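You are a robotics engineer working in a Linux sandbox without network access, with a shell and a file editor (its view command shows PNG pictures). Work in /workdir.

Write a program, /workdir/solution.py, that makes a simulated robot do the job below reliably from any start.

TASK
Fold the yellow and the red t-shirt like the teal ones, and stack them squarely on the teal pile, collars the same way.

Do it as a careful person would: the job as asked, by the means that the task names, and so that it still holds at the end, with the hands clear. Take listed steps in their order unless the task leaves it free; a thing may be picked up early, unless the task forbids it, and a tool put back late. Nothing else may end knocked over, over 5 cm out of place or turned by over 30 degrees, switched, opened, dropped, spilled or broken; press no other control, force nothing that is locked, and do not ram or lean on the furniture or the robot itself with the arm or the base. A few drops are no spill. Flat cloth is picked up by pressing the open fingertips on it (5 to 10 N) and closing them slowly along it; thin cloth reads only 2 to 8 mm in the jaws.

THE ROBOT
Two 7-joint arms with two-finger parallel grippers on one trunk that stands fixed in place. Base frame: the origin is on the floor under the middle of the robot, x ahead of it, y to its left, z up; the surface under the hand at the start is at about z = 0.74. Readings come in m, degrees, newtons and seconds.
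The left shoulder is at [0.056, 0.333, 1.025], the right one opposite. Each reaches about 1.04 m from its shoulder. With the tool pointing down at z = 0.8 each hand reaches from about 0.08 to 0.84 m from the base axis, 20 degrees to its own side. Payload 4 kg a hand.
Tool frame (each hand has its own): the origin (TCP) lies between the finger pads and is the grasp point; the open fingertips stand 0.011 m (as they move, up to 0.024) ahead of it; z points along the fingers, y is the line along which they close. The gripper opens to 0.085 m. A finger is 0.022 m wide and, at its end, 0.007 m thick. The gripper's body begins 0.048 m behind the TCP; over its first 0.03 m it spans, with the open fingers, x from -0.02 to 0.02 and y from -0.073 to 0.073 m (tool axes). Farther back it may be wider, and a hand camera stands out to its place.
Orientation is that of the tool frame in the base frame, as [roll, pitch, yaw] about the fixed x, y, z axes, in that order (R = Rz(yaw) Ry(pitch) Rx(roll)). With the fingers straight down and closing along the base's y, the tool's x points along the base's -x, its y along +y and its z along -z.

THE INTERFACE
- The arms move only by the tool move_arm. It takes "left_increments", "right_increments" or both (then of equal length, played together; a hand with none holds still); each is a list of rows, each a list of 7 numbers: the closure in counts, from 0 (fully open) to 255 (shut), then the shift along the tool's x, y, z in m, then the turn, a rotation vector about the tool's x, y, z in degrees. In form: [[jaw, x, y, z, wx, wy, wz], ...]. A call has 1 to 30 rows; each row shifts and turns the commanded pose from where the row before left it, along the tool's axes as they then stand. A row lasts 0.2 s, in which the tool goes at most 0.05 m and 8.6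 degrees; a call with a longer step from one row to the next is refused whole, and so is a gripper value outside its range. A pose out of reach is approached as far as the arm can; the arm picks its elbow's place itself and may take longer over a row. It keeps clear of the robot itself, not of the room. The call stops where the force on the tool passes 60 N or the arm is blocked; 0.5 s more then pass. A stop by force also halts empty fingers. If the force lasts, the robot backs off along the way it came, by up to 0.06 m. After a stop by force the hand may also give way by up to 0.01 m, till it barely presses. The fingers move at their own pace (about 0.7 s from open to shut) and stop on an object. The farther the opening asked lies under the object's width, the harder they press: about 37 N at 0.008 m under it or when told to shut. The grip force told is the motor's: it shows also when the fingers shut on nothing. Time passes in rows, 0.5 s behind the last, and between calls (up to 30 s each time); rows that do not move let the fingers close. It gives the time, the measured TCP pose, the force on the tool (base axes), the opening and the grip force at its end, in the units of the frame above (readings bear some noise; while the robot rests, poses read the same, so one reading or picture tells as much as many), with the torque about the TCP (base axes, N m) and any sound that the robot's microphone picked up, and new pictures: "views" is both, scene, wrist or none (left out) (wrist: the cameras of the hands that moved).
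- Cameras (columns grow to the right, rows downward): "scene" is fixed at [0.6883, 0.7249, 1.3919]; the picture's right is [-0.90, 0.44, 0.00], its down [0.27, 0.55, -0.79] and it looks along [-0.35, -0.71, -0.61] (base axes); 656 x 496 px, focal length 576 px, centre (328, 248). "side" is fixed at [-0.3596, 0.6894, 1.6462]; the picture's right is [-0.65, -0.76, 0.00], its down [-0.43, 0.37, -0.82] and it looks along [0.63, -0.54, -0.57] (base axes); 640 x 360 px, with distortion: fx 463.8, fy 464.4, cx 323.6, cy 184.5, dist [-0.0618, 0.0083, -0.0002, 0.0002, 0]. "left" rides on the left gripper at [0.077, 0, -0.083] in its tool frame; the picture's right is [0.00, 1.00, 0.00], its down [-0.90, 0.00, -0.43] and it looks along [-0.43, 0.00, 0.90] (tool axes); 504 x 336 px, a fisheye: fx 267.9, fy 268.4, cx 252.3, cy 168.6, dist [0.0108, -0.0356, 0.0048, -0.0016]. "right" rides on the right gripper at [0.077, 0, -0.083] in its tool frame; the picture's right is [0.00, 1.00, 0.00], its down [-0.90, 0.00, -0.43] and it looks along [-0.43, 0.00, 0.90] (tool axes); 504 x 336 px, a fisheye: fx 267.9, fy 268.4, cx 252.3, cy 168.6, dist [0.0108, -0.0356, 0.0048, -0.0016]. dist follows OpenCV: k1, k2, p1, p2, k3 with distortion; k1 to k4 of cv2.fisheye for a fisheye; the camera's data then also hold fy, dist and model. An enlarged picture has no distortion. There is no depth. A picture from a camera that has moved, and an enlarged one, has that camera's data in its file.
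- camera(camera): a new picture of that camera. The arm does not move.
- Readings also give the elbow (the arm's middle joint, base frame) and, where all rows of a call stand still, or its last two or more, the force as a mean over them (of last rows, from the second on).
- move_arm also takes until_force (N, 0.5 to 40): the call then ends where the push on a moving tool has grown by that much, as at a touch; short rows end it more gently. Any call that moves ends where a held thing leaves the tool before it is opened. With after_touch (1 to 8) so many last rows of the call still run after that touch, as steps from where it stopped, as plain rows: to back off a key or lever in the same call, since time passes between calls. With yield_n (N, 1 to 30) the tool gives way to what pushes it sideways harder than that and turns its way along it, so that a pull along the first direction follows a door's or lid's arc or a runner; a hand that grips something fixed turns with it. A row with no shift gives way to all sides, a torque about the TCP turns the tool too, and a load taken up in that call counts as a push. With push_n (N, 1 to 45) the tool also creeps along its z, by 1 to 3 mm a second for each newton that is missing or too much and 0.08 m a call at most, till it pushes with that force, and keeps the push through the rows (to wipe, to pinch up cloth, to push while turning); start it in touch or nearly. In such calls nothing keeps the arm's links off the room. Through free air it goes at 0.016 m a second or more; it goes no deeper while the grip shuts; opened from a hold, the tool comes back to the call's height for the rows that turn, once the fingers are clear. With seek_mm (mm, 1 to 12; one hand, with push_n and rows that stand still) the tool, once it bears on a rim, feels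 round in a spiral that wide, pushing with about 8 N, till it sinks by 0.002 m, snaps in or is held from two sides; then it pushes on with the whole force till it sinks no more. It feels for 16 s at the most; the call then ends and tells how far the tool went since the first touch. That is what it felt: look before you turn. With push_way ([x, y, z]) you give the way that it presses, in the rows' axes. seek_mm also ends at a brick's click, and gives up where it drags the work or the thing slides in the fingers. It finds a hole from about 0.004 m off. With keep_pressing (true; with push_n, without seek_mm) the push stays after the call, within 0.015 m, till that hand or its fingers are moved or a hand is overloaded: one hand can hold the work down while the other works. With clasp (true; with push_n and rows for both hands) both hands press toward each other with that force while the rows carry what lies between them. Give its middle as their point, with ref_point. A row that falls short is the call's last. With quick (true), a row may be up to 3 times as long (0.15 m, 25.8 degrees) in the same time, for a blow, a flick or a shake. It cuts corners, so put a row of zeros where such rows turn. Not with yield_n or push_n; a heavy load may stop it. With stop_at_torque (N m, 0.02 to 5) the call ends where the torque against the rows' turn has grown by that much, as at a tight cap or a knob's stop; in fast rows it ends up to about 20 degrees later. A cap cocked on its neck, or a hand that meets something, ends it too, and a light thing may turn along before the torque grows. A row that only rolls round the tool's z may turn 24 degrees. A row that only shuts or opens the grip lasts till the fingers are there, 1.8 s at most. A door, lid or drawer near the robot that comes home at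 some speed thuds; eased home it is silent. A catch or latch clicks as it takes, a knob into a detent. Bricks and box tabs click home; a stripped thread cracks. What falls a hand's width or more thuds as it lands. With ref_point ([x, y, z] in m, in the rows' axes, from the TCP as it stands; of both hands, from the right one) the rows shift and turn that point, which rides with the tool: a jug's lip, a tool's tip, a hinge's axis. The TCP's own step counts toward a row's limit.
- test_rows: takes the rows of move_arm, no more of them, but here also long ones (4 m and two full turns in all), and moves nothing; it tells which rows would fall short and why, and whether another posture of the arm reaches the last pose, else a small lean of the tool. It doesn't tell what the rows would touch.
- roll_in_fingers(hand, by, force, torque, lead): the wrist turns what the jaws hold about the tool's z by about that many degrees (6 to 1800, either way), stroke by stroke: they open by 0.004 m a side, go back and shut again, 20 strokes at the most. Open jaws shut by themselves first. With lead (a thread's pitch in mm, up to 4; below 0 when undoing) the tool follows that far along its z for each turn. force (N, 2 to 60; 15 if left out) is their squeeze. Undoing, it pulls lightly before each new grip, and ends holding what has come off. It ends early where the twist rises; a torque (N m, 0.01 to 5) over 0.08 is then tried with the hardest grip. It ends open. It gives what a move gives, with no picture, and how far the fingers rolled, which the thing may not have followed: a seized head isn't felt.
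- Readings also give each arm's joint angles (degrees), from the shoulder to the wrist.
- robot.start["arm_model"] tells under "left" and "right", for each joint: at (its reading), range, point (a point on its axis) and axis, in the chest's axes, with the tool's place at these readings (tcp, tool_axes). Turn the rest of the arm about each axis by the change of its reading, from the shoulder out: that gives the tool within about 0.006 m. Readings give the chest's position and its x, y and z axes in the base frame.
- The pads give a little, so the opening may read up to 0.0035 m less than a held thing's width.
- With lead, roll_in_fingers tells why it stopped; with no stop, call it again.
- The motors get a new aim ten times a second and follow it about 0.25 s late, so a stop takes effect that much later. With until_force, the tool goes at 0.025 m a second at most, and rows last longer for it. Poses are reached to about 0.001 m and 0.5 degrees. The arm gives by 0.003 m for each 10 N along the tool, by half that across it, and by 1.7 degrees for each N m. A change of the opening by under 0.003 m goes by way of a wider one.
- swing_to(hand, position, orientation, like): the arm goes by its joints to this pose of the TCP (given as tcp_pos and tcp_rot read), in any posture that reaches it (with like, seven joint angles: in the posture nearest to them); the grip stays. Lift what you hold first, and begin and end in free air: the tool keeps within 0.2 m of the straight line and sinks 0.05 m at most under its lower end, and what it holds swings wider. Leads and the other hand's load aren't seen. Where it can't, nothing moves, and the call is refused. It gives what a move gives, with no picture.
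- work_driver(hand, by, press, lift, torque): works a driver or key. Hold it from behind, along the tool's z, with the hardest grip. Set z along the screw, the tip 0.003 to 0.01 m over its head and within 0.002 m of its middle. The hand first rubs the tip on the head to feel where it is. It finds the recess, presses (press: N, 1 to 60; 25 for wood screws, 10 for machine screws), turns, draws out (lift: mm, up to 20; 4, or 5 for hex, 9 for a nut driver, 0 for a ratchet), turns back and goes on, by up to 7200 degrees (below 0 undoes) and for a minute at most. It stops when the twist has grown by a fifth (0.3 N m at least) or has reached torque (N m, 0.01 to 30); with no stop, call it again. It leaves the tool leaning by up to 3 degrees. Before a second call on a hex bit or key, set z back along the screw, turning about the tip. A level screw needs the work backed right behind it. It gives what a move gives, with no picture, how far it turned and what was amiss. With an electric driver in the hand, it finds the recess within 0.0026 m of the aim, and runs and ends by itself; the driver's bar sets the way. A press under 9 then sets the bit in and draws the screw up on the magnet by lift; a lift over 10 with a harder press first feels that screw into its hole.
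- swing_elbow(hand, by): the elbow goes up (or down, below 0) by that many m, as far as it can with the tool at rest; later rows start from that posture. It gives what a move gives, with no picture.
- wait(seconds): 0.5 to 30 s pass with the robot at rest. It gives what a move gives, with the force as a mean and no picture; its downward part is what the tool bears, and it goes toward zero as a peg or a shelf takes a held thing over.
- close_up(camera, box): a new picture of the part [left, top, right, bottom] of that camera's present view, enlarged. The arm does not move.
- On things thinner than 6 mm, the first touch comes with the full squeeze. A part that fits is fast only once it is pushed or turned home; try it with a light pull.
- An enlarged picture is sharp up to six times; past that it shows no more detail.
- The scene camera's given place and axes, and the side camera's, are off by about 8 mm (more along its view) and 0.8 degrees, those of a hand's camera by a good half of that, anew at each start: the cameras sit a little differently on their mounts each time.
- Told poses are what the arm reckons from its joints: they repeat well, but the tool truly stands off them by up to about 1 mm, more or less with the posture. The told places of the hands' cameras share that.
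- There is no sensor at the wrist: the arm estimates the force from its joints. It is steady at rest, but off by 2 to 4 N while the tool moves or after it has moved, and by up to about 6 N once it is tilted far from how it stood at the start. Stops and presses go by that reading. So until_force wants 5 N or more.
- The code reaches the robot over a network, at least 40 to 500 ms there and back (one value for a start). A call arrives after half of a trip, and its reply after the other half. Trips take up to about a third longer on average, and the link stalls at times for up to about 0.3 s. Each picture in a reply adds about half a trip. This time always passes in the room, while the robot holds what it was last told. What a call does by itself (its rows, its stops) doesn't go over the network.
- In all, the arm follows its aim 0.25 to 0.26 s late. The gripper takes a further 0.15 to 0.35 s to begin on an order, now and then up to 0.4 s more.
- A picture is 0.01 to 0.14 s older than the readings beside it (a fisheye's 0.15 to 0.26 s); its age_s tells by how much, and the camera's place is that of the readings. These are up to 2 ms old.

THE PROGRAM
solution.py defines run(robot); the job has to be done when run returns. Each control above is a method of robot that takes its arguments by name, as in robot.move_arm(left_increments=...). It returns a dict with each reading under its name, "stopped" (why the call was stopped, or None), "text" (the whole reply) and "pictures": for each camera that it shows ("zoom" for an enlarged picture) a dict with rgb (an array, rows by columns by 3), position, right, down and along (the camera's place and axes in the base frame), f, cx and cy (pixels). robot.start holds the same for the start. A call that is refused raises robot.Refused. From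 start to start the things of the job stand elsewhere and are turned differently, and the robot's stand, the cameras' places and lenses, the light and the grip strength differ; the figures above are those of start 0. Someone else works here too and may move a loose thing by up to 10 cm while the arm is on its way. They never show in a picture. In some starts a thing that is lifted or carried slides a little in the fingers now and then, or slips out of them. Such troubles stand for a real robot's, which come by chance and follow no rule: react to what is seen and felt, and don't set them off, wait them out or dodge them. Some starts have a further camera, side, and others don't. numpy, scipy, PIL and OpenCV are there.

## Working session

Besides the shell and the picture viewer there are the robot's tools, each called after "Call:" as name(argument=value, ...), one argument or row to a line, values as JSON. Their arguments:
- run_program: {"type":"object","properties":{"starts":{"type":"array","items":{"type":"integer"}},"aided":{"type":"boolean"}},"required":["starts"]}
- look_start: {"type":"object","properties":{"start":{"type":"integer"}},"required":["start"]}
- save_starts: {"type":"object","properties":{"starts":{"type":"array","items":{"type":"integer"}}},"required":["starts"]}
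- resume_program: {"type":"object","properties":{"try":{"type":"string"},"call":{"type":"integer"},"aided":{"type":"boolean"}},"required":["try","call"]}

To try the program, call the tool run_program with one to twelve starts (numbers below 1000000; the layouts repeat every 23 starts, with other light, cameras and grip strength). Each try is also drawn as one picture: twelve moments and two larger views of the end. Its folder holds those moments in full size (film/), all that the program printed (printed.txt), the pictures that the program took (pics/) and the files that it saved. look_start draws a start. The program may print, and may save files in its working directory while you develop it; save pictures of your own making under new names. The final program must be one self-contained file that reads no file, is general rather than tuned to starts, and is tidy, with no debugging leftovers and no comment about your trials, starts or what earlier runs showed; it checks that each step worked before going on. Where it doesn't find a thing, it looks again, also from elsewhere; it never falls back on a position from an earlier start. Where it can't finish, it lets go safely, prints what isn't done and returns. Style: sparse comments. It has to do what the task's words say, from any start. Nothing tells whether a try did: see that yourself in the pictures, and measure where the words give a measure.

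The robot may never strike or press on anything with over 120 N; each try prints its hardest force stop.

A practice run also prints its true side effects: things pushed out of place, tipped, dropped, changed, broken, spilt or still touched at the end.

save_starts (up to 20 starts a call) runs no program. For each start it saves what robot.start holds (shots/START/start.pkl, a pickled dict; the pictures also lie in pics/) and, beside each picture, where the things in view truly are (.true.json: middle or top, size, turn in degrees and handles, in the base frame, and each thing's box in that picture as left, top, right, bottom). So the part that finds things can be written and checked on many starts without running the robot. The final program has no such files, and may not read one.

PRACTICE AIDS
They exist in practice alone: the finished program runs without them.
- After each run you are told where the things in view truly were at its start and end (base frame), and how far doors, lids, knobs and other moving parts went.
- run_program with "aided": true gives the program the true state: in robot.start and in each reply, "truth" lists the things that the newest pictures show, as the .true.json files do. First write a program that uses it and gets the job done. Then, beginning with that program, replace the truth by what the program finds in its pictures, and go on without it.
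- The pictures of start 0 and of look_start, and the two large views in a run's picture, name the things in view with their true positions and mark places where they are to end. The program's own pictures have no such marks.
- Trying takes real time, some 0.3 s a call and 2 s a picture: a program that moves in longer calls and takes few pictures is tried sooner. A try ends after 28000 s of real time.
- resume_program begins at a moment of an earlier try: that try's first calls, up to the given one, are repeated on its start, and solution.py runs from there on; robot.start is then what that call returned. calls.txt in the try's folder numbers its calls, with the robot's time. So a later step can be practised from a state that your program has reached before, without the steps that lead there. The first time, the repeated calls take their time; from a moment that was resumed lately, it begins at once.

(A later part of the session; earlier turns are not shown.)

```bash
cd /workdir && cat src/a_arms.py && cat build.sh && cat show.sh
```

```text
"""Spreads out the yellow and the red t-shirt, folds them and stacks them on the teal pile."""
import contextlib
import itertools

import cv2
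import numpy as np
from scipy import ndimage, optimize
from scipy.spatial.transform import Rotation

HANDS = LEFT, RIGHT = "left", "right"
SIDE = {LEFT: 1, RIGHT: -1}
COLOURS = "yellow", "red"
KEEP = np.nan
OPEN = 0.085
TIME_LIMIT = 6000
TIME_LIMIT = 2000  # DEV
UPPER_ARM, FOREARM, WRIST_TO_TCP, TCP_TO_TIP = 0.42, 0.314, 0.31, 0.024


class Mishap(Exception):
    """A step did not work; the job goes on from a new look."""


def unit(vector):
    return np.asarray(vector, float) / (np.linalg.norm(vector) + 1e-12)


def toward(degrees):
    return np.array([np.cos(np.radians(degrees)), np.sin(np.radians(degrees))])


def bearing(vector):
    return np.degrees(np.arctan2(vector[1], vector[0]))


def across(vector):
    return np.array([-vector[1], vector[0]])


def wrap(degrees, period=360):
    return (degrees + period / 2) % period - period / 2


def way(at=(KEEP, KEEP), height=KEEP, heading=KEEP, lean=(KEEP, KEEP), gap=KEEP):
    """A waypoint: the fingertips' place and height over the table, the side that the camera
    is on, how far and which way the fingers point off the vertical, and their opening."""
    return np.array([*at, height, heading, *lean, gap], float)


def tilt(lean):
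    return Rotation.from_rotvec([lean[1], -lean[0], 0], degrees=True)


class Arms:
    """Turns waypoints into rows of move_arm."""

    def __init__(self, robot):
        self.robot = robot
        self.state = robot.start
        self.table = 0.74
        chest = np.array(self.state["chest position"])
        self.shoulder = {h: chest + robot.start["arm_model"][h]["point"][1] for h in HANDS}
        self.way = {h: way(heading=0, gap=OPEN) for h in HANDS}
        self.pose = {}
        for hand in HANDS:
            self.adopt_reading(hand)

    def reading(self, hand):
        return (np.array(self.state[hand + "_tcp_pos"]),
                Rotation.from_euler("xyz", self.state[hand + "_tcp_rot"], degrees=True))

    def adopt_reading(self, hand):
        place, turn = self.reading(hand)
        along = turn.apply([0, 0, 1])
        lean = unit(along[:2]) * np.degrees(np.arccos(np.clip(-along[2], -1, 1)))
        heading, gap = self.way[hand][[3, 6]]
        heading += wrap(bearing((tilt(lean).inv() * turn).apply([1, 0, 0])) - heading)
        tip = place + self.tip_offset(turn, gap)
        self.way[hand] = way(tip[:2], tip[2] - self.table, heading, lean, gap)
        self.pose[hand] = place, turn

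    @staticmethod
    def tip_offset(turn, gap):
        x, y, z = turn.as_matrix().T
        lowest_corner = 0.010 * abs(x[2]) + (gap / 2 + 0.005) * abs(y[2])
        return z * (TCP_TO_TIP - 0.013 * (gap / OPEN) ** 2.7) - [0, 0, lowest_corner]

    @staticmethod
    def elbow(wrist):
        """The elbow's place from the shoulder: up, and kept back from the other arm and the room."""
        distance, out = min(np.linalg.norm(wrist), 0.73), unit(wrist)
        foot = (UPPER_ARM ** 2 - FOREARM ** 2 + distance ** 2) / (2 * distance)
        up = unit([0, 0, 1] - out * out[2])
        swivel = toward(np.clip(-100 * wrist[1], -15, 15)) @ [up, np.cross(up, out)]
        return out * foot + np.sqrt(UPPER_ARM ** 2 - foot ** 2) * swivel

    def posture(self, hand, place, turn):
        """The joint angles for a pose of the tool."""
        x, _, z = turn.as_matrix().T
        wrist = place - WRIST_TO_TCP * z - self.shoulder[hand]
        elbow = self.elbow(wrist)
        frame, angles = Rotation.identity(), []
        for link, neutral in ((elbow, bearing(wrist)), (wrist - elbow, 0), (z, 0)):
            local = frame.inv().apply(unit(link))
            roll, bend = bearing(local), np.degrees(np.arccos(local[2]))
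            if abs(wrap(roll - neutral)) > 90:
                roll, bend = wrap(roll + 180), -bend
            frame = frame * Rotation.from_euler("ZY", [roll, bend], degrees=True)
            angles += [roll, bend]
        angles.append(bearing(frame.inv().apply(-x)))
        side = SIDE[hand]
        return np.multiply(angles, [-side, 1, side, 1, side, 1, side])

    def strain(self, hand, tip, lean):
        """1 where the arm is overstretched, -1 where it is cramped, else 0."""
        slant = np.radians(np.hypot(*lean))
        along = np.append(unit(lean) * np.sin(slant), -np.cos(slant))
        wrist = tip - (WRIST_TO_TCP + TCP_TO_TIP) * along - self.shoulder[hand]
        if np.linalg.norm(wrist) > 0.723:
            return 1
        if np.linalg.norm(wrist) < 0.275 or np.hypot(*wrist[:2]) < 0.12:
            return -1
        return int(unit(wrist - self.elbow(wrist)) @ along < np.cos(np.radians(108)))

    def reachable_lean(self, hand, at, height, lean=(0, 0)):
        tip, lean = np.append(at, self.table + height), np.array(lean, float)
        outward = self.strain(hand, tip, lean) * unit(at - self.shoulder[hand][:2])
        for extra in np.arange(0, 90, 0.5):
            if not self.strain(hand, tip, lean + extra * outward):
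                break
        return lean + extra * outward

    def tool_pose(self, hand, point):
        lean = self.reachable_lean(hand, point[:2], point[2], point[4:6])
        turn = tilt(lean) * Rotation.from_euler("xz", [180, point[3]], degrees=True)
        return point[:3] + [0, 0, self.table] - self.tip_offset(turn, point[6]), turn

    def rows_to(self, hand, goal, count):
        place, turn = self.pose[hand]
        rows = []
        for point in np.linspace(self.way[hand], goal, count + 1)[1:]:
            new_place, new_turn = self.tool_pose(hand, point)
            rows.append([round(255 * (1 - point[6] / OPEN)), *turn.inv().apply(new_place - place),
                         *(turn.inv() * new_turn).as_rotvec(degrees=True)])
            place, turn = new_place, new_turn
        return np.array(rows, float)

    def completed(self, hand, point):
        return np.where(np.isnan(point), self.way[hand], point)

    def plan(self, step, hands, pace):
        goals = {h: self.completed(h, step.get(h, way())) for h in hands}
        count = max(step.get("rows", 1), *(int(abs(goals[h] - self.way[h])[3] / 30) for h in hands))
        while count < 120:
            rows = {h: self.rows_to(h, goals[h], count) for h in hands}
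            both = np.vstack(list(rows.values()))
            excess = max(np.linalg.norm(both[:, 1:4], axis=1).max() / 0.048,
                         np.linalg.norm(both[:, 4:], axis=1).max() / 8.4) / pace
            if excess <= 1:
                ways = {h: np.linspace(self.way[h], goals[h], count + 1)[1:] for h in hands}
                for hand in hands:
                    self.way[hand], self.pose[hand] = goals[hand], self.tool_pose(hand, goals[hand])
                return [{h: (rows[h][i].tolist(), ways[h][i]) for h in hands} for i in range(count)]
            count = max(count + 1, int(count * min(excess, 2)))
        raise Mishap("no way to the pose")

    def move(self, *steps, **options):
        """Each step maps hands to waypoints, and "rows" to the least number of rows to take."""
        hands = [h for h in HANDS if any(h in step for step in steps)]
        reached = dict(self.way)
        for hand in hands:
            if self.way[hand][2] > 0.1 and self.way[hand][6] > 0:
                self.pose[hand] = self.reading(hand)
        try:
            pace = 2.5 if options.get("quick") else 1
            rows = [row for step in steps for row in self.plan(step, hands, pace)]
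            for first in range(0, len(rows), 30):
                call = rows[first:first + 30]
                increments = {h + "_increments": [row[h][0] for row in call] for h in hands}
                self.state = self.robot.move_arm(**increments, **options)
                for hand in hands:
                    reached[hand] = way(heading=call[len(call) // 2][hand][1][3], gap=call[-1][hand][1][6])
                if self.state["stopped"]:
                    raise Mishap(self.state["stopped"])
            if any(np.linalg.norm(self.pose[h][0] - self.state[h + "_tcp_pos"]) > 0.02 for h in hands):
                raise Mishap("the arm fell short")
        except (Mishap, self.robot.Refused) as trouble:
            self.way = reached
            for hand in hands:
                self.adopt_reading(hand)
            if "until_force" not in options:
                raise Mishap(str(trouble)) from None

    def swing(self, goals):
        """Goes to waypoints by the joints, which also sets the elbows."""
        waiting = dict(goals)
        for hand in 2 * list(goals):
            if hand not in waiting:
                continue
            goal = np.append(goals[hand][:6], self.way[hand][6])
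            place, turn = self.tool_pose(hand, goal)
            try:
                self.state = self.robot.swing_to(
                    hand=hand, position=place.tolist(), orientation=turn.as_euler("xyz", degrees=True).tolist(),
                    like=self.posture(hand, place, turn).tolist())
            except self.robot.Refused:
                continue
            self.way[hand] = goal
            self.adopt_reading(hand)
            if not self.state["stopped"]:
                self.way[hand] = goal
                del waiting[hand]
        return not waiting

    def travel(self, goals):
        """Takes empty hands through free air; a hand without a goal stands aside."""
        for hand, other in (HANDS, HANDS[::-1]):
            if hand not in goals:
                aside = SIDE[hand] * max(0.33, SIDE[hand] * goals[other][1] + 0.38)
                goals = {hand: way((0.47, aside), 0.28, 0, (0, 0)), **goals}
        goals = {h: self.completed(h, goal) for h, goal in goals.items()}
        self.swing({h: goal for h, goal in goals.items()
                    if abs(self.posture(h, *self.tool_pose(h, goal)) - self.state[h + "_joint angles"]).max() > 15})
        self.move(goals)

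    def raise_elbow(self, hand):
        try:
            self.state = self.robot.swing_elbow(hand=hand, by=0.2)
        except self.robot.Refused:
            pass

    def at(self, hand):
        return self.way[hand][:2].copy()

    def holds(self, hand, least=0.001):
        return self.state[hand + "_gripper_width"] > least

    def heading_for(self, hand, at, goal, closing, turn=0, away=(0, 0)):
        """Of the two headings that close the fingers along a line, the one that suits the wrist."""
        first, last = (bearing(place - self.shoulder[hand][:2]) for place in (at, goal))
        nearest = first + wrap(bearing(closing) + 90 - first, 180)

        def cost(heading):
            twist = max(abs(heading - first), abs(heading + turn - last))
            return twist + 10 * max(twist - 125, 0) - 100 * toward(heading) @ away

        return min(nearest + np.array([-180, 0, 180]), key=cost)


cd /workdir; cat src/a_arms.py src/dev.py src/b_eyes.py src/c_shapes.py src/d_job.py $1 > solution.py; python3 -c "import ast;ast.parse(open(\"solution.py\").read())"
# usage: show.sh TRY [pattern] [cols] [width]
t=$1; for d in runs/${t}_start*; do echo == $d; grep -v '^  \[' $d/log.txt | grep -v '^calib\|^survey\|_pile\|^  File\|^    \|^Traceback' | cut -c1-200; done
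```

```bash
cd /workdir && cat src/b_eyes.py src/c_shapes.py src/dev.py
```

```text
PIXEL = 0.001


def project(picture, points):
    ray = points - np.float32(picture["position"])
    x, y, z = (ray @ np.float32(picture[axis]) for axis in ("right", "down", "along"))
    if picture.get("model") == "fisheye":
        radius = np.hypot(x, y) + 1e-9
        angle = np.minimum(np.arctan2(radius, z), 1.4)
        scale = angle * np.polyval([*picture["dist"][::-1], 1], angle ** 2) / radius
    else:
        scale = 1 / np.maximum(z, 1e-3)
    columns = picture["cx"] + picture["f"] * x * scale
    rows = picture["cy"] + picture.get("fy", picture["f"]) * y * scale
    return np.float32(columns), np.float32(rows)


class View:
    """A picture laid out on a level plane: rows run along the base's x, columns along its y."""

    def __init__(self, picture, low, high, level, table_tint=None, pixel=PIXEL):
        self.low, self.pixel = np.array(low, float), pixel
        x, y = np.float32(np.mgrid[low[0]:high[0]:pixel, low[1]:high[1]:pixel])
        columns, rows = project(picture, np.dstack([x, y, np.full_like(x, level)]))
        self.rgb = cv2.remap(picture["rgb"], columns, rows, cv2.INTER_CUBIC)
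        self.seen = self.rgb.any(axis=2)
        log = np.log(cv2.GaussianBlur(np.float32(self.rgb), (0, 0), 1.2) + 6)
        tint = log[..., :2] - log[..., 1:]
        sample = tint[::4, ::4][self.seen[::4, ::4]]
        if table_tint is not None:
            sample = np.vstack([sample[np.linalg.norm(sample - table_tint, axis=1) < 0.15], table_tint])
        self.table_tint = np.float32(np.median(sample, axis=0))
        # Glare and shade change the table's warmth but hardly its hue.
        self.hue = (tint - self.table_tint) @ np.float32([-0.62, 0.78])
        self.warmth = (tint - self.table_tint) @ np.float32([0.78, 0.62])

    def likeness(self, colour):
        if isinstance(colour, tuple):
            return np.max([self.likeness(one) for one in colour], axis=0)
        if colour == "yellow":
            return np.where(self.warmth > -0.25, self.hue / 0.44, 0)
        if colour == "red":
            return np.where(self.warmth > -0.12, self.hue / -0.32, 0)
        return np.minimum(self.warmth / -0.7, self.hue / 0.28)

    def find(self, colour):
        likeness = self.likeness(colour)
        mask = cv2.morphologyEx(np.uint8((likeness > 0.5) & self.seen), cv2.MORPH_OPEN, np.ones((3, 3)))
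        labels, _ = ndimage.label(cv2.morphologyEx(mask, cv2.MORPH_CLOSE, np.ones((5, 5))))
        sizes = np.bincount(labels[(likeness > 0.7) & (labels > 0)], minlength=1)
        if sizes.max() * self.pixel ** 2 < 0.004:
            return None
        return Patch(self, colour, ndimage.binary_fill_holes(labels == sizes.argmax()))

    def sample(self, image, points):
        cells = np.moveaxis((np.asarray(points) - self.low) / self.pixel, -1, 0)
        return ndimage.map_coordinates(image, cells, output=np.float32, order=1, mode="nearest")


class Patch:
    """The silhouette of a piece of cloth."""

    def __init__(self, view, colour, mask):
        self.view, self.colour, self.mask = view, colour, mask
        contour = max(cv2.findContours(np.uint8(mask), cv2.RETR_EXTERNAL, cv2.CHAIN_APPROX_NONE)[0], key=len)
        outline = view.low + contour[:, 0, ::-1] * view.pixel
        self.outline = ndimage.gaussian_filter1d(outline, 2, axis=0, mode="wrap")
        self.points = view.low + np.argwhere(mask[::2, ::2]) * 2 * view.pixel
        self.centre = self.points.mean(axis=0)
        self.area = mask.sum() * view.pixel ** 2
        self.low, self.high = self.outline.min(axis=0), self.outline.max(axis=0)
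        self.whole = not (mask & ~ndimage.binary_erosion(view.seen | mask, iterations=4)).any()
        inside, outside = (cv2.distanceTransform(np.uint8(m), cv2.DIST_L2, 5) for m in (mask, ~mask))
        self.depths = (inside - outside) * view.pixel

    def depth(self, points):
        return self.view.sample(self.depths, points)

    def shows_print(self):
        brightness = self.view.rgb.max(axis=2)
        foreign = self.mask & (self.view.likeness(self.colour) < 0.2) & (brightness < 250)
        foreign &= brightness > 0.6 * np.median(brightness[self.mask])
        return ndimage.binary_opening(foreign, iterations=3).sum() * self.view.pixel ** 2 > 0.0004

    def extreme(self, direction):
        return self.outline[np.argmax(self.outline @ direction)]

    def diameter(self):
        ends = [(self.extreme(toward(a)), self.extreme(-toward(a))) for a in range(0, 180, 3)]
        return max(ends, key=lambda pair: np.linalg.norm(pair[0] - pair[1]))

    def far_corners(self, first, second):
        """The two points that make the largest quadrilateral with two given ones."""
        out = unit(across(second - first))
        out *= np.sign(out @ (self.centre - first))
        corners = [self.extreme(out + unit(first - second)), self.extreme(out + unit(second - first))]
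        for _, (i, start) in itertools.product(range(4), enumerate((first, second))):
            normal = across(corners[1 - i] - start)
            corners[i] = self.extreme(normal * np.sign(normal @ (2 * start - first - second)))
        return corners

    def grip(self, point):
        """The nearest point of the outline with the direction that leads from it into the cloth."""
        point = self.outline[np.argmin(np.linalg.norm(self.outline - point, axis=1))]
        around = self.points[np.linalg.norm(self.points - point, axis=1) < 0.045]
        return point, unit(around.mean(axis=0) - point)


class Eyes:
    """Looks at the table from above with the hands' cameras."""

    def __init__(self, robot, arms):
        self.robot, self.arms = robot, arms
        self.offset = {h: np.zeros(2) for h in HANDS}
        self.middle = (arms.at(LEFT) + arms.at(RIGHT)) / 2
        self.tint = {h: View(robot.start["pictures"][h], self.middle - 0.15, self.middle + 0.15,
                             arms.table).table_tint for h in HANDS}

    def view(self, hand, picture, low, high, height, pixel=PIXEL):
        shift = self.offset[hand] @ [picture["right"], picture["down"]]
        picture = {**picture, "position": picture["position"] + shift}
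        DEV.view(hand, picture, low, high, self.arms.table + height, self.tint[hand], pixel)  # DEV
        return View(picture, low, high, self.arms.table + height, self.tint[hand], pixel)

    def hover(self, hand, over, heading=0, height=0.48):
        """Holds the camera over a place, looking down."""
        goal = way(over - 0.03 * toward(heading), height, heading, 26 * toward(heading), OPEN)
        self.arms.travel({hand: goal})

    def wide_view(self, hand):
        picture = self.robot.camera(camera=hand)["pictures"][hand]
        y = picture["position"][1]
        return picture, self.view(hand, picture, (0.1, y - 0.8), (1.1, y + 0.8), 0.025, 0.003)

    def search(self, colour):
        for forward, hand in itertools.product((0, 0.17, -0.12), (RIGHT, LEFT)):
            self.hover(hand, self.middle + [forward, 0.2 * SIDE[hand]])
            patch = self.wide_view(hand)[1].find(colour)
            if patch:
                return patch
        raise Mishap(f"nothing {colour} is in sight")

    def calibrate(self, hand, colour, over):
        """A thing must lie at the same place when the camera is turned half round."""
        centres, axes = [], []
        for heading in (-90 * SIDE[hand], 90 * SIDE[hand]):
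            self.hover(hand, over, heading + bearing(over - self.arms.shoulder[hand][:2]), 0.42)
            picture, view = self.wide_view(hand)
            patch = view.find(colour)
            if not patch or not patch.whole:
                return False
            centres.append(patch.centre)
            axes.append(np.array([picture["right"], picture["down"]])[:, :2].T)
        offset = np.linalg.solve(axes[0] - axes[1], centres[1] - centres[0])
        DEV.say("calib", hand, offset)  # DEV
        if np.linalg.norm(offset) > 0.02:
            return False
        self.offset[hand] += offset
        return True

    def close_view(self, hand, low, high, height):
        y = (low[1] + high[1]) / 2
        self.hover(hand, np.array([low[0] + 0.07, y]))
        lens = self.robot.start["pictures"][hand]
        box = [lens["cx"] - 0.52 * lens["f"], 0, lens["cx"] + 0.52 * lens["f"], lens["cy"] + 0.3 * lens["f"]]
        picture = self.robot.close_up(camera=hand, box=[int(b) for b in box])["pictures"]["zoom"]
        return self.view(hand, picture, (low[0] - 0.08, y - 0.34), (low[0] + 0.56, y + 0.34), height)

    def look(self, colour, low, high, hand=None, height=0.005):
        """The silhouette of the cloth that is expected between two corners."""
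        patch = None
        for _ in range(3):
            far_left = (low[1] + high[1]) / 2 > self.middle[1] + 0.12
            patch = self.close_view(hand or (LEFT if far_left else RIGHT), low, high, height).find(colour)
            if patch and patch.whole and patch.low[0] > low[0] - 0.05:
                break
            patch = patch or self.search(colour)
            low, high = patch.low, patch.high
        return patch


# Half the outline of a flat t-shirt: distance from the hem, distance from the middle line.
HEM_CORNER, ARMPIT, CUFF, SLEEVE_TIP = (0, 0.154), (0.265, 0.154), (0.256, 0.193), (0.34, 0.235)
SHOULDER, COLLAR_TIP = (0.397, 0.135), (0.432, 0.052)
HALF_OUTLINE = np.array([(0, 0), HEM_CORNER, ARMPIT, CUFF, SLEEVE_TIP, SHOULDER, (0.419, 0.068),
                         COLLAR_TIP, (0.422, 0.03), (0.42, 0)])
OUTLINE = np.vstack([HALF_OUTLINE, HALF_OUTLINE[::-1] * [1, -1]])


def trace(corners, step=0.006):
    corners = np.array(corners)
    return np.vstack([np.linspace(a, b, int(np.linalg.norm(b - a) / step) + 1, endpoint=False)
                      for a, b in zip(corners, corners[1:])])


class Frame:
    """Axes on the table: along a shirt toward its collar, and to the side."""

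    def __init__(self, origin, angle):
        self.origin, self.angle = np.array(origin), wrap(angle)
        self.along = toward(angle)
        self.side = across(self.along)

    def place(self, points):
        return self.origin + np.asarray(points) @ [self.along, self.side]

    def local(self, points):
        return (points - self.origin) @ np.array([self.along, self.side]).T

    def bounds(self, patch):
        return np.percentile(self.local(patch.outline), [1, 99], axis=0)


class Cloth(Frame):
    """A silhouette measured in such axes."""

    def __init__(self, patch, origin, angle):
        super().__init__(origin, angle)
        self.patch, self.colour, self.outline = patch, patch.colour, self.local(patch.outline)

    def hem_corner(self, sign):
        return self.outline[np.argmax(self.outline @ [-1.2, sign])]

    def sleeve_tip(self, sign):
        return self.outline[np.argmax(self.outline @ [0.3, sign])]

    def edge(self, sign, lengths):
        """How far the cloth reaches to one side, at these distances from the hem."""
        close = abs(np.subtract.outer(lengths, self.outline[:, 0])) < 0.008
        return np.where(close, sign * self.outline[:, 1], 0).max(axis=-1)

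    def end(self, sign, offsets):
        """How far along the cloth ends, at the collar (1) or opposite (-1), at these distances from the middle."""
        close = abs(np.subtract.outer(offsets, self.outline[:, 1])) < 0.002
        return sign * np.where(close, sign * self.outline[:, 0], -0.1).max(axis=-1)

    def collar(self):
        """How far to the side of the middle line the neckline lies."""
        offsets, shifts = np.arange(-0.07, 0.071, 0.004), np.arange(-0.04, 0.041, 0.002)
        neckline = np.interp(abs(offsets), *HALF_OUTLINE[:4:-1, ::-1].T)
        gaps = self.end(1, np.add.outer(shifts, offsets)) - neckline
        gaps -= np.median(gaps, axis=1, keepdims=True)
        return shifts[np.argmin(np.minimum(abs(gaps), 0.008).sum(axis=1))]


class Shirt(Cloth):
    """The flat outline where it agrees best with a silhouette; sides that are folded in are left out."""

    def __init__(self, patch, expected=None, folded=()):
        guess = np.append(expected.origin, expected.angle) if expected else self.rough_fit(patch)
        outline = trace(OUTLINE)
        for sign in folded:
            outline = outline[sign * outline[:, 1] < 0.07]

        def misfit(change):
            x, y, angle = guess + change * [0.01, 0.01, 3]
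            depth = patch.depth(Frame((x, y), angle).place(outline))
            return -np.mean(1 / (1 + (depth / 0.009) ** 2))

        best = optimize.minimize(misfit, np.zeros(3), method="Nelder-Mead",
                                 options={"initial_simplex": np.eye(4, 3) - 0.25, "xatol": 0.03})
        x, y, angle = guess + best.x * [0.01, 0.01, 3]
        super().__init__(patch, (x, y), angle)
        body = np.mgrid[0.005:0.4:0.01, -0.145:0.15:0.01].reshape(2, -1).T
        self.cover = np.mean(self.depth(body) > 0)
        polygon = np.float32(OUTLINE)
        self.spill = np.mean([cv2.pointPolygonTest(polygon, tuple(p), True) < -0.015
                              for p in self.local(patch.points[::29])])

    @staticmethod
    def rough_fit(patch, cell=0.005, size=141):
        middle = np.array([0.22, 0])
        cloth = np.zeros((size + 60, size + 60), np.float32)
        cells = np.int32(np.round((patch.points - patch.centre) / cell)) + len(cloth) // 2
        cloth[tuple(np.clip(cells, 0, len(cloth) - 1).T)] = 1
        fits = []
        for angle in range(0, 360, 4):
            shape = np.zeros((size, size), np.uint8)
            corners = Frame((0, 0), angle).place(OUTLINE - middle) / cell + size // 2
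            cv2.fillPoly(shape, [np.int32(np.round(corners[:, ::-1]))], 1)
            shape = np.float32(shape)
            scores = cv2.matchTemplate(cloth, 1.1 * shape - cv2.GaussianBlur(shape, (0, 0), 3), cv2.TM_CCORR)
            shift = np.array(np.unravel_index(scores.argmax(), scores.shape)) - 30
            fits.append((scores.max(), *(patch.centre + shift * cell - middle[0] * toward(angle)), angle))
        return np.array(max(fits)[1:])

    def depth(self, points):
        return self.patch.depth(self.place(points))

    def support(self, *corners, sign=1, slack=0.013):
        """The share of a stretch of the outline that the cloth's edge follows."""
        return np.mean(abs(self.depth(trace(corners) * [1, sign])) < slack)

    def shoulder(self, sign):
        lengths = np.arange(0.3, 0.42, 0.002)
        covered = self.depth(np.c_[lengths, np.full_like(lengths, sign * SHOULDER[1])]) > 0
        return np.array([lengths[covered].max(initial=0.3), sign * SHOULDER[1]])

    def side_support(self, sign):
        return np.array([self.support(*ends, sign=sign) for ends in
                         ((SHOULDER, COLLAR_TIP), ((0, 0), HEM_CORNER), (HEM_CORNER, (0.22, HEM_CORNER[1])))])

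    def side_is_open(self, sign):
        return (self.cover > 0.85 and self.spill < 0.04 and self.support(SHOULDER, COLLAR_TIP, sign=sign, slack=0.02) > 0.8
                and np.linalg.norm(self.hem_corner(sign) * [1, sign] - HEM_CORNER) < 0.035)

    def misfit(self, sign):
        """How far the cloth's edge strays from the flat outline, leaving out the other side's sleeve."""
        body = ((0.407, 0.105), COLLAR_TIP), ((0, 0), (0, 0.14)), ((0.01, ARMPIT[1]), (0.2, ARMPIT[1]))
        stretches = [trace(ends) * [1, side] for ends in body for side in (1, -1)]
        stretches.append(trace((CUFF, SLEEVE_TIP, SHOULDER)) * [1, sign])
        return np.sqrt(np.mean([np.mean(self.depth(stretch) ** 2) for stretch in stretches]))

    def tuck(self, sign):
        """How far from the middle line a sleeve is doubled back."""
        return self.edge(sign, 0.33) - sign * self.collar()


class Box(Cloth):
    """The rectangle round folded cloth, with the origin in the middle of the end without the collar."""

    def __init__(self, patch, angle=None):
        steps = np.roll(patch.outline, 20, axis=0) - patch.outline
        square = np.degrees(np.angle(np.sum((steps @ [1, 1j]) ** 4))) / 4
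        if angle is None:
            square += 90 * (np.ptp(patch.outline @ toward(square)) < np.ptp(patch.outline @ toward(square + 90)))
            lengths = patch.points @ toward(square)
            blunt_ahead = np.sum(lengths > lengths.max() - 0.015) > np.sum(lengths < lengths.min() + 0.015)
            angle = square + 180 * blunt_ahead
        frame = Frame(patch.centre, angle + wrap(square - angle, 90))
        points = frame.local(patch.points)
        # Stretching the inner quantiles gives the sides without what sticks out.
        low, high = np.percentile(points, [5, 95], axis=0)
        back, right = low - (high - low) / 18
        self.width = (high - low)[1] / 0.9
        self.length = points[:, 0].max() - back
        super().__init__(patch, frame.place((back, right + self.width / 2)), frame.angle)
        self.centre = self.place((self.length / 2, 0))
        self.overhang = max(abs(self.outline[:, 1]).max() - self.width / 2, -self.outline[:, 0].min())

    def collar_on_top(self):
        """Where the two arcs of the collar's band are centred, and how clearly they show."""
        shade = -np.log(np.float32(self.patch.view.rgb).sum(axis=2) + 10)
        lines = cv2.GaussianBlur(shade, (0, 0), 1.8) - cv2.GaussianBlur(shade, (0, 0), 4)
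        lines = np.tanh(lines / (3 * np.median(abs(lines[self.patch.mask])))) * (self.patch.depths > 0.004)
        arcs = np.vstack([radius * toward(np.arange(120, 241, 4)).T for radius in (0.038, 0.055)])
        centres = np.mgrid[self.length - 0.06:self.length + 0.02:0.002, -0.06:0.06:0.002].reshape(2, -1).T
        scores = self.patch.view.sample(lines, self.place(centres[:, None] + arcs)).mean(axis=1)
        return centres[scores.argmax()], scores.max()


import os, pickle, time, traceback
cv2.setNumThreads(1);np.set_printoptions(suppress=True,precision=3,linewidth=200)
class Dev:
    def __init__(s):
        s.f=None;s.truth={};s.n=0;s.calls=0;s.t0=time.time();s.last=None;s.k=0
        try: s.start=int(os.getcwd().split('start')[-1])
        except Exception: s.start=-1
    def say(s,*a):
        if s.start<0: return
        if s.f is None: s.f=open('log.txt','w',buffering=1)
        print(*[np.round(x,3).tolist() if isinstance(x,(np.ndarray,float,np.floating)) else x for x in a],file=s.f)
    def view(s,hand,picture,low,high,level,tint,pixel):
        s.last=[(picture,low,high,level,tint,pixel)]+(s.last or [])[:4]
    def show(s,tag,patch,marks=(),lines=(),**extra):
        if s.start<0: return
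        s.k+=1;name=f'v{s.k:02d}_{tag}';v=patch.view;im=v.rgb[...,::-1].copy()
        px=lambda p:tuple(int(round(q)) for q in ((np.array(p)-v.low)/v.pixel)[::-1])
        for l in lines: cv2.polylines(im,[np.array([px(p) for p in l])],True,(255,255,255),1,cv2.LINE_AA)
        for p,n in marks: cv2.circle(im,px(p),5,(255,60,0),2);cv2.line(im,px(p),px(p+0.03*np.array(n)),(255,60,0),2)
        r=np.ptp(patch.outline,axis=0).max()/2+0.04;c=(patch.low+patch.high)/2;a,b=np.array(px(c-r))+200,np.array(px(c+r))+200
        cv2.imwrite(name+'.jpg',np.pad(im,((200,200),(200,200),(0,0)))[max(a[1],0):b[1],max(a[0],0):b[0]])
        pickle.dump(dict(view=next(l for l in s.last if np.allclose(l[1],v.low)),truth=s.truth,colour=patch.colour,**extra),open(name+'.pkl','wb'))
        s.say('SHOW',name,patch.colour,'call',s.calls,*[x for kv in extra.items() for x in kv],'top',s.truth.get(str(patch.colour),{}).get('top_z'))
    def snap(s,robot,tag,xy,z,r=0.2):
        if s.start<0: return
        p=robot.start['pictures']['scene'];P=np.append(xy,z);c,w=project(p,P);d=r*p['f']/np.linalg.norm(P-p['position'])
        im=robot.close_up(camera='scene',box=[int(max(c-d,0)),int(max(w-d,0)),int(min(c+d,p['rgb'].shape[1])),int(min(w+d,p['rgb'].shape[0]))])['pictures']['zoom']['rgb']
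        s.k+=1;cv2.imwrite(f'v{s.k:02d}_{tag}.jpg',im[...,::-1])
        if 0:
            q=robot.camera(camera='right')['pictures']['right'];s.k+=1;cv2.imwrite(f'v{s.k:02d}_wrist.jpg',q['rgb'][...,::-1]);pickle.dump((q,s.truth),open(f'w{s.k:02d}.pk','wb'))
    def wrap(s,robot):
        class P:
            start=robot.start;Refused=robot.Refused
            def __getattr__(p,name):
                def f(**k):
                    try: st=getattr(robot,name)(**k)
                    except robot.Refused as e: s.say('REFUSED',name,str(e));raise
                    s.calls+=1
                    for t in st.get('truth') or []: s.truth[t['name'].split()[0]+(str(round(t['centre'][2],2)) if 'teal' in t['name'] else '')]=t
                    if name=='move_arm':
                        s.say(f"  [{s.calls}] n{len(k.get('left_increments') or k.get('right_increments'))} t={st['time']} real={time.time()-s.t0:.0f}",*[f"{h[0]} {np.round(st[h+'_tcp_pos'],3)} e{np.round((st[h+'_tcp_pos']-s.arms.pose[h][0])*1000).astype(int)} w{st[h+'_gripper_width']*1000:.1f} F{np.round(st[h+'_contact_force']).astype(int)} q{np.round(st[h+'_joint angles']).astype(int)}" for h in ('left','right') if h+'_increments' in k],
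                          *[l[:200] for l in st['text'].split('\n') if not l.startswith(('left_','right_','time','chest','left joints','right joints','truth'))])
                    if 'right_elbow' in st and st['right_elbow'][1]<getattr(s,'elbow',-.45): s.elbow=st['right_elbow'][1];s.say('elbow',s.elbow,'call',s.calls)
                    if 'leant' in st['text']: s.say('LEANT',s.calls)
                    if name=='swing_elbow': s.say(f"  [{s.calls}] elbow t={st['time']}",st['right_elbow'],st['right_tcp_pos'])
                    if name=='swing_to': s.say(f"  [{s.calls}] swing t={st['time']}",k['hand'],np.round(k['like']),np.round(st[k['hand']+'_joint angles']),st['stopped'])
                    return st
                return f
        return P()
DEV=Dev()
```

```bash
cd /workdir && sh show.sh 030 | grep -E '^==|misfit|MISHAP|placed|folded' | cut -c1-150 | awk '/^==/{p=($2 ~ /start(24|26|36)$/)} p'
```

```text
== runs/030_start24
misfit 8.722999572753906 loop 0.155 up True
misfit 6.754000186920166 loop 0.159 up False
folded 0.244 0.431 0.01 collar 0.04 [0.07, 0.078, 0.075, 0.081, 0.084, 0.09, 0.091] [0.166, 0.169, 0.168, 0.163, 0.157, 0.158, 0.158]
folded 0.174 0.431 0.009 collar 0.006 [0.087, 0.087, 0.086, 0.097, 0.1, 0.1, 0.098] [0.069, 0.076, 0.073, 0.082, 0.084, 0.089, 0.089]
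SHOW v12_placed yellow call 149 size [0.217, 0.182, 0.005] off [-0.015, 0.001, -0.017, 0.008] turn -1.673 collar [0.201, 0.004] pile [0.436, -0.379, 0
SHOW v13_placed yellow call 171 size [0.227, 0.181, 0.007] off [-0.025, 0.0, -0.016, 0.006] turn -4.195 collar [0.209, 0.004] pile [0.436, -0.379, 0.7
MISHAP! its edges are off the pile's
misfit 26.746999740600586 loop 0.146 up True
misfit 39.981998443603516 loop 0.181 up False
misfit 9.383000373840332 loop 0.17 up True
misfit 15.236000061035156 loop 0.143 up False
misfit 32.935001373291016 loop 0.14 up True
misfit 35.82699966430664 loop 0.099 up False
MISHAP the cloth is not in the fingers
misfit 33.54199981689453 loop 0.161 up True
misfit 56.619998931884766 loop 0.143 up False
misfit 26.40999984741211 loop 0.135 up True
MISHAP! it does not come to lie flat
misfit 6.078000068664551 loop 0.17 up True
misfit 4.706999778747559 loop 0.162 up False
folded 0.249 0.434 0.009 collar -0.034 [0.086, 0.085, 0.091, 0.091, 0.089, 0.094, 0.098] [0.157, 0.157, 0.157, 0.159, 0.159, 0.162, 0.165]
folded 0.179 0.439 0.009 collar 0.002 [0.074, 0.08, 0.084, 0.09, 0.092, 0.092, 0.093] [0.087, 0.086, 0.092, 0.092, 0.09, 0.095, 0.098]
SHOW v50_placed yellow call 589 size [0.224, 0.184, 0.005] off [-0.004, 0.0, 0.0, 0.008] turn 0.904 collar [0.212, -0.002] pile [0.433, -0.384, 0.876]
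SHOW v51_placed yellow call 611 size [0.228, 0.185, 0.004] off [-0.008, -0.001, 0.001, 0.007] turn 1.386 collar [0.216, -0.004] pile [0.433, -0.384, 0
== runs/030_start26
misfit 10.732999801635742 loop 0.141 up True
misfit 7.439000129699707 loop 0.166 up False
folded 0.251 0.433 0.008 collar 0.04 [0.081, 0.083, 0.082, 0.083, 0.085, 0.094, 0.093] [0.169, 0.167, 0.168, 0.167, 0.161, 0.165, 0.172]
folded 0.185 0.437 0.011 collar 0.03 [0.116, 0.121, 0.124, 0.124, 0.124, 0.124, 0.126] [0.053, 0.057, 0.058, 0.061, 0.064, 0.073, 0.073]
MISHAP! the sides are folded askew
misfit 13.805000305175781 loop 0.147 up True
misfit 22.851999282836914 loop 0.157 up False
misfit 25.19499969482422 loop 0.183 up True
misfit 21.961000442504883 loop 0.143 up False
misfit 28.52400016784668 loop 0.192 up True
misfit 25.31100082397461 loop 0.161 up False
misfit 19.29800033569336 loop 0.178 up True
misfit 19.12299919128418 loop 0.127 up False
misfit 16.83799934387207 loop 0.157 up True
misfit 20.243999481201172 loop 0.141 up False
misfit 18.743000030517578 loop 0.162 up True
misfit 14.369000434875488 loop 0.153 up False
misfit 17.79800033569336 loop 0.161 up True
misfit 15.116000175476074 loop 0.136 up False
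misfit 17.570999145507812 loop 0.143 up True
misfit 14.9399995803833 loop 0.146 up False
misfit 14.722000122070312 loop 0.163 up True
misfit 16.29199981689453 loop 0.137 up False
misfit 13.694999694824219 loop 0.133 up True
misfit 9.87600040435791 loop 0.17 up False
folded 0.24 0.427 0.015 collar 0.04 [0.071, 0.076, 0.08, 0.082, 0.087, 0.088, 0.075] [0.173, 0.172, 0.167, 0.158, 0.151, 0.148, 0.167]
folded 0.185 0.432 0.009 collar 0.04 [0.128, 0.131, 0.134, 0.135, 0.134, 0.132, 0.132] [0.041, 0.048, 0.053, 0.055, 0.061, 0.061, 0.048]
MISHAP! the sides are folded askew
misfit 5.942999839782715 loop 0.152 up True
misfit 8.623000144958496 loop 0.17 up False
misfit 8.055000305175781 loop 0.134 up True
misfit 7.635000228881836 loop 0.171 up False
folded 0.252 0.437 0.011 collar 0.04 [0.072, 0.081, 0.084, 0.086, 0.089, 0.09, 0.092] [0.169, 0.17, 0.17, 0.164, 0.16, 0.164, 0.177]
folded 0.187 0.441 0.007 collar 0.01 [0.097, 0.1, 0.102, 0.106, 0.107, 0.106, 0.107] [0.073, 0.081, 0.084, 0.084, 0.086, 0.085, 0.087]
SHOW v47_placed yellow call 545 size [0.231, 0.189, 0.008] off [0.001, -0.009, 0.01, 0.011] turn -1.497 collar [0.219, 0.006] pile [0.435, -0.384, 1.4
SHOW v48_placed yellow call 567 size [0.238, 0.189, 0.006] off [-0.004, -0.007, 0.01, 0.011] turn -1.846 collar [0.222, 0.004] pile [0.435, -0.384, 1.
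== runs/030_start36
misfit 5.739999771118164 loop 0.142 up True
misfit 6.269999980926514 loop 0.175 up False
folded 0.253 0.433 0.013 collar 0.04 [0.071, 0.079, 0.084, 0.088, 0.091, 0.094, 0.096] [0.17, 0.172, 0.17, 0.164, 0.163, 0.167, 0.168]
folded 0.184 0.436 0.012 collar 0.014 [0.098, 0.098, 0.105, 0.109, 0.111, 0.11, 0.114] [0.063, 0.07, 0.076, 0.08, 0.082, 0.085, 0.085]
SHOW v12_placed yellow call 151 size [0.225, 0.198, 0.007] off [0.003, -0.013, 0.008, 0.013] turn -1.055 collar [0.213, -0.01] pile [0.334, -0.385, 0.
SHOW v13_placed yellow call 173 size [0.23, 0.197, 0.007] off [0.0, -0.014, 0.011, 0.013] turn -2.262 collar [0.214, -0.01] pile [0.334, -0.385, 0.933
MISHAP! its size is off
misfit 10.857999801635742 loop 0.157 up False
misfit 22.65399932861328 loop 0.18 up True
misfit 24.378999710083008 loop 0.121 up False
misfit 32.41999816894531 loop 0.155 up True
misfit 35.367000579833984 loop 0.103 up False
misfit 39.91899871826172 loop 0.173 up True
misfit 36.02199935913086 loop 0.106 up False
misfit 48.207000732421875 loop 0.142 up False
misfit 47.29600143432617 loop 0.233 up False
misfit 6.0879998207092285 loop 0.156 up True
MISHAP! it does not come to lie flat
```

```bash
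cd /workdir && cat tiles.py && python3 tiles.py 030 'side|lay|takeoff' 200 24
```

```text
import glob,cv2,numpy as np,sys,re
t,pat,w=sys.argv[1],sys.argv[2],int(sys.argv[3]);sel=sys.argv[4:]
fs=[f for f in sorted(glob.glob(f'runs/{t}_*/v*.jpg')) if re.search(pat,f) and (not sel or f.split('/')[1].split('start')[1] in sel)]
if pat=='placed':
    num=lambda f:(f.split('/')[1],int(f.split('/v')[1].split('_')[0]));S={num(f) for f in fs}
    fs=[f for f in fs if (num(f)[0],num(f)[1]+1) not in S]
ims=[];n=1920//w
for f in fs:
    im=cv2.resize(cv2.imread(f),(w,w),interpolation=cv2.INTER_AREA);lab=f.split('start')[1][:-4]
    cv2.putText(im,lab,(3,14),0,0.45,(0,0,0),3);cv2.putText(im,lab,(3,14),0,0.45,(255,255,255),1);ims.append(im)
n=min(n,len(ims))
while len(ims)%n: ims.append(ims[0]*0)
cv2.imwrite('tmp/m.png',np.vstack([np.hstack(ims[i:i+n]) for i in range(0,len(ims),n)]))
```

View /workdir/tmp/m.png

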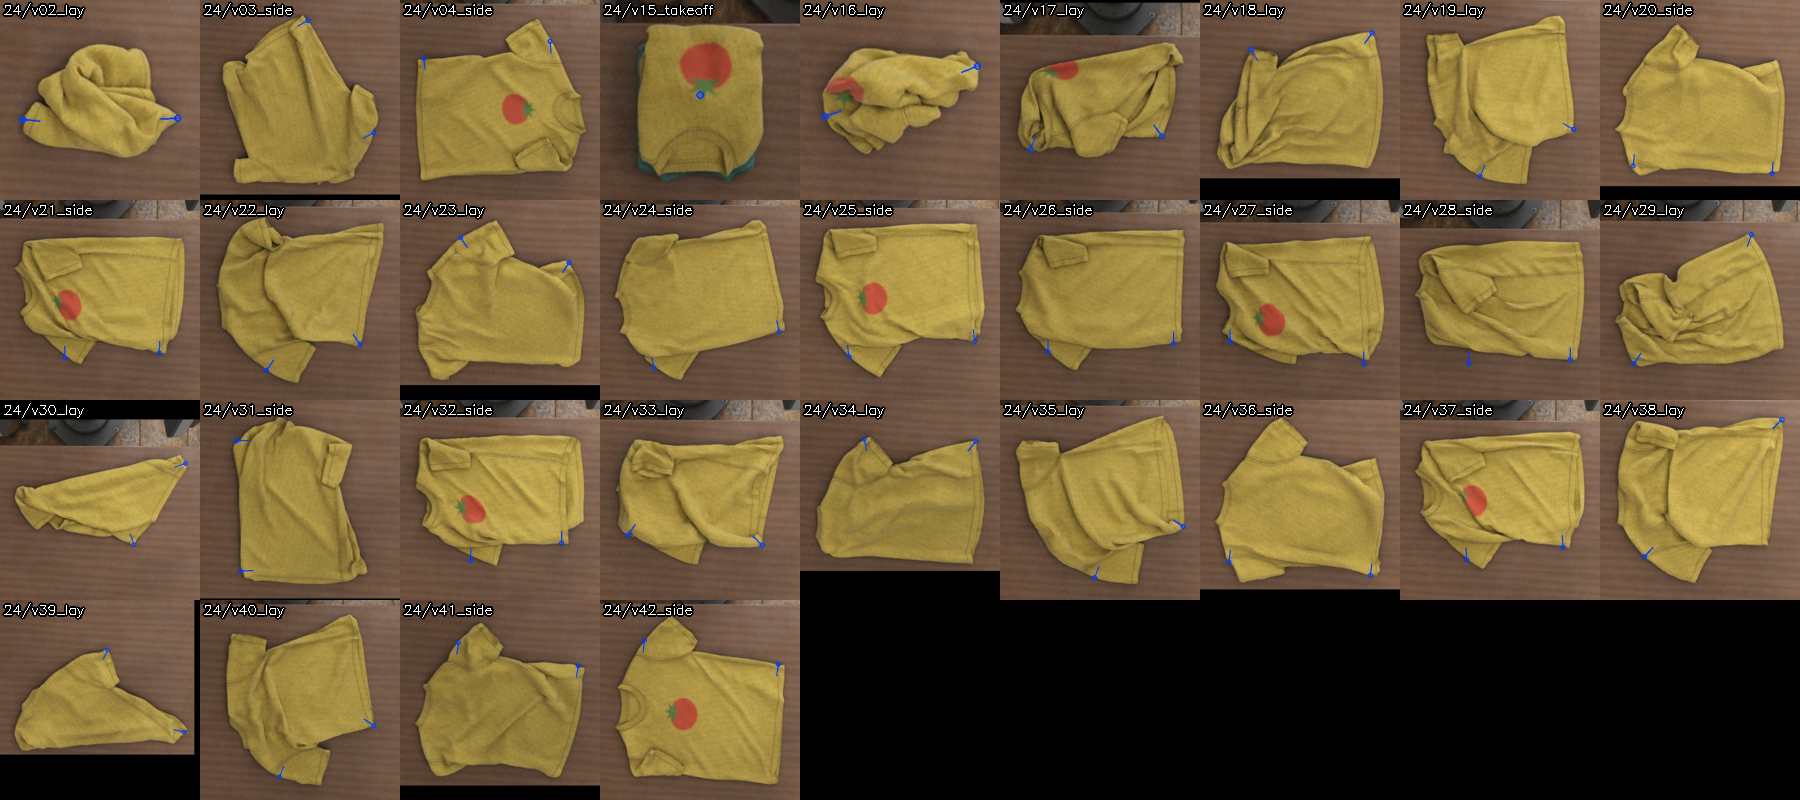

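```bash
cd /workdir && python3 tiles.py 030 'side|lay|takeoff|strip' 190 26 36
```

```text
(no output)
```

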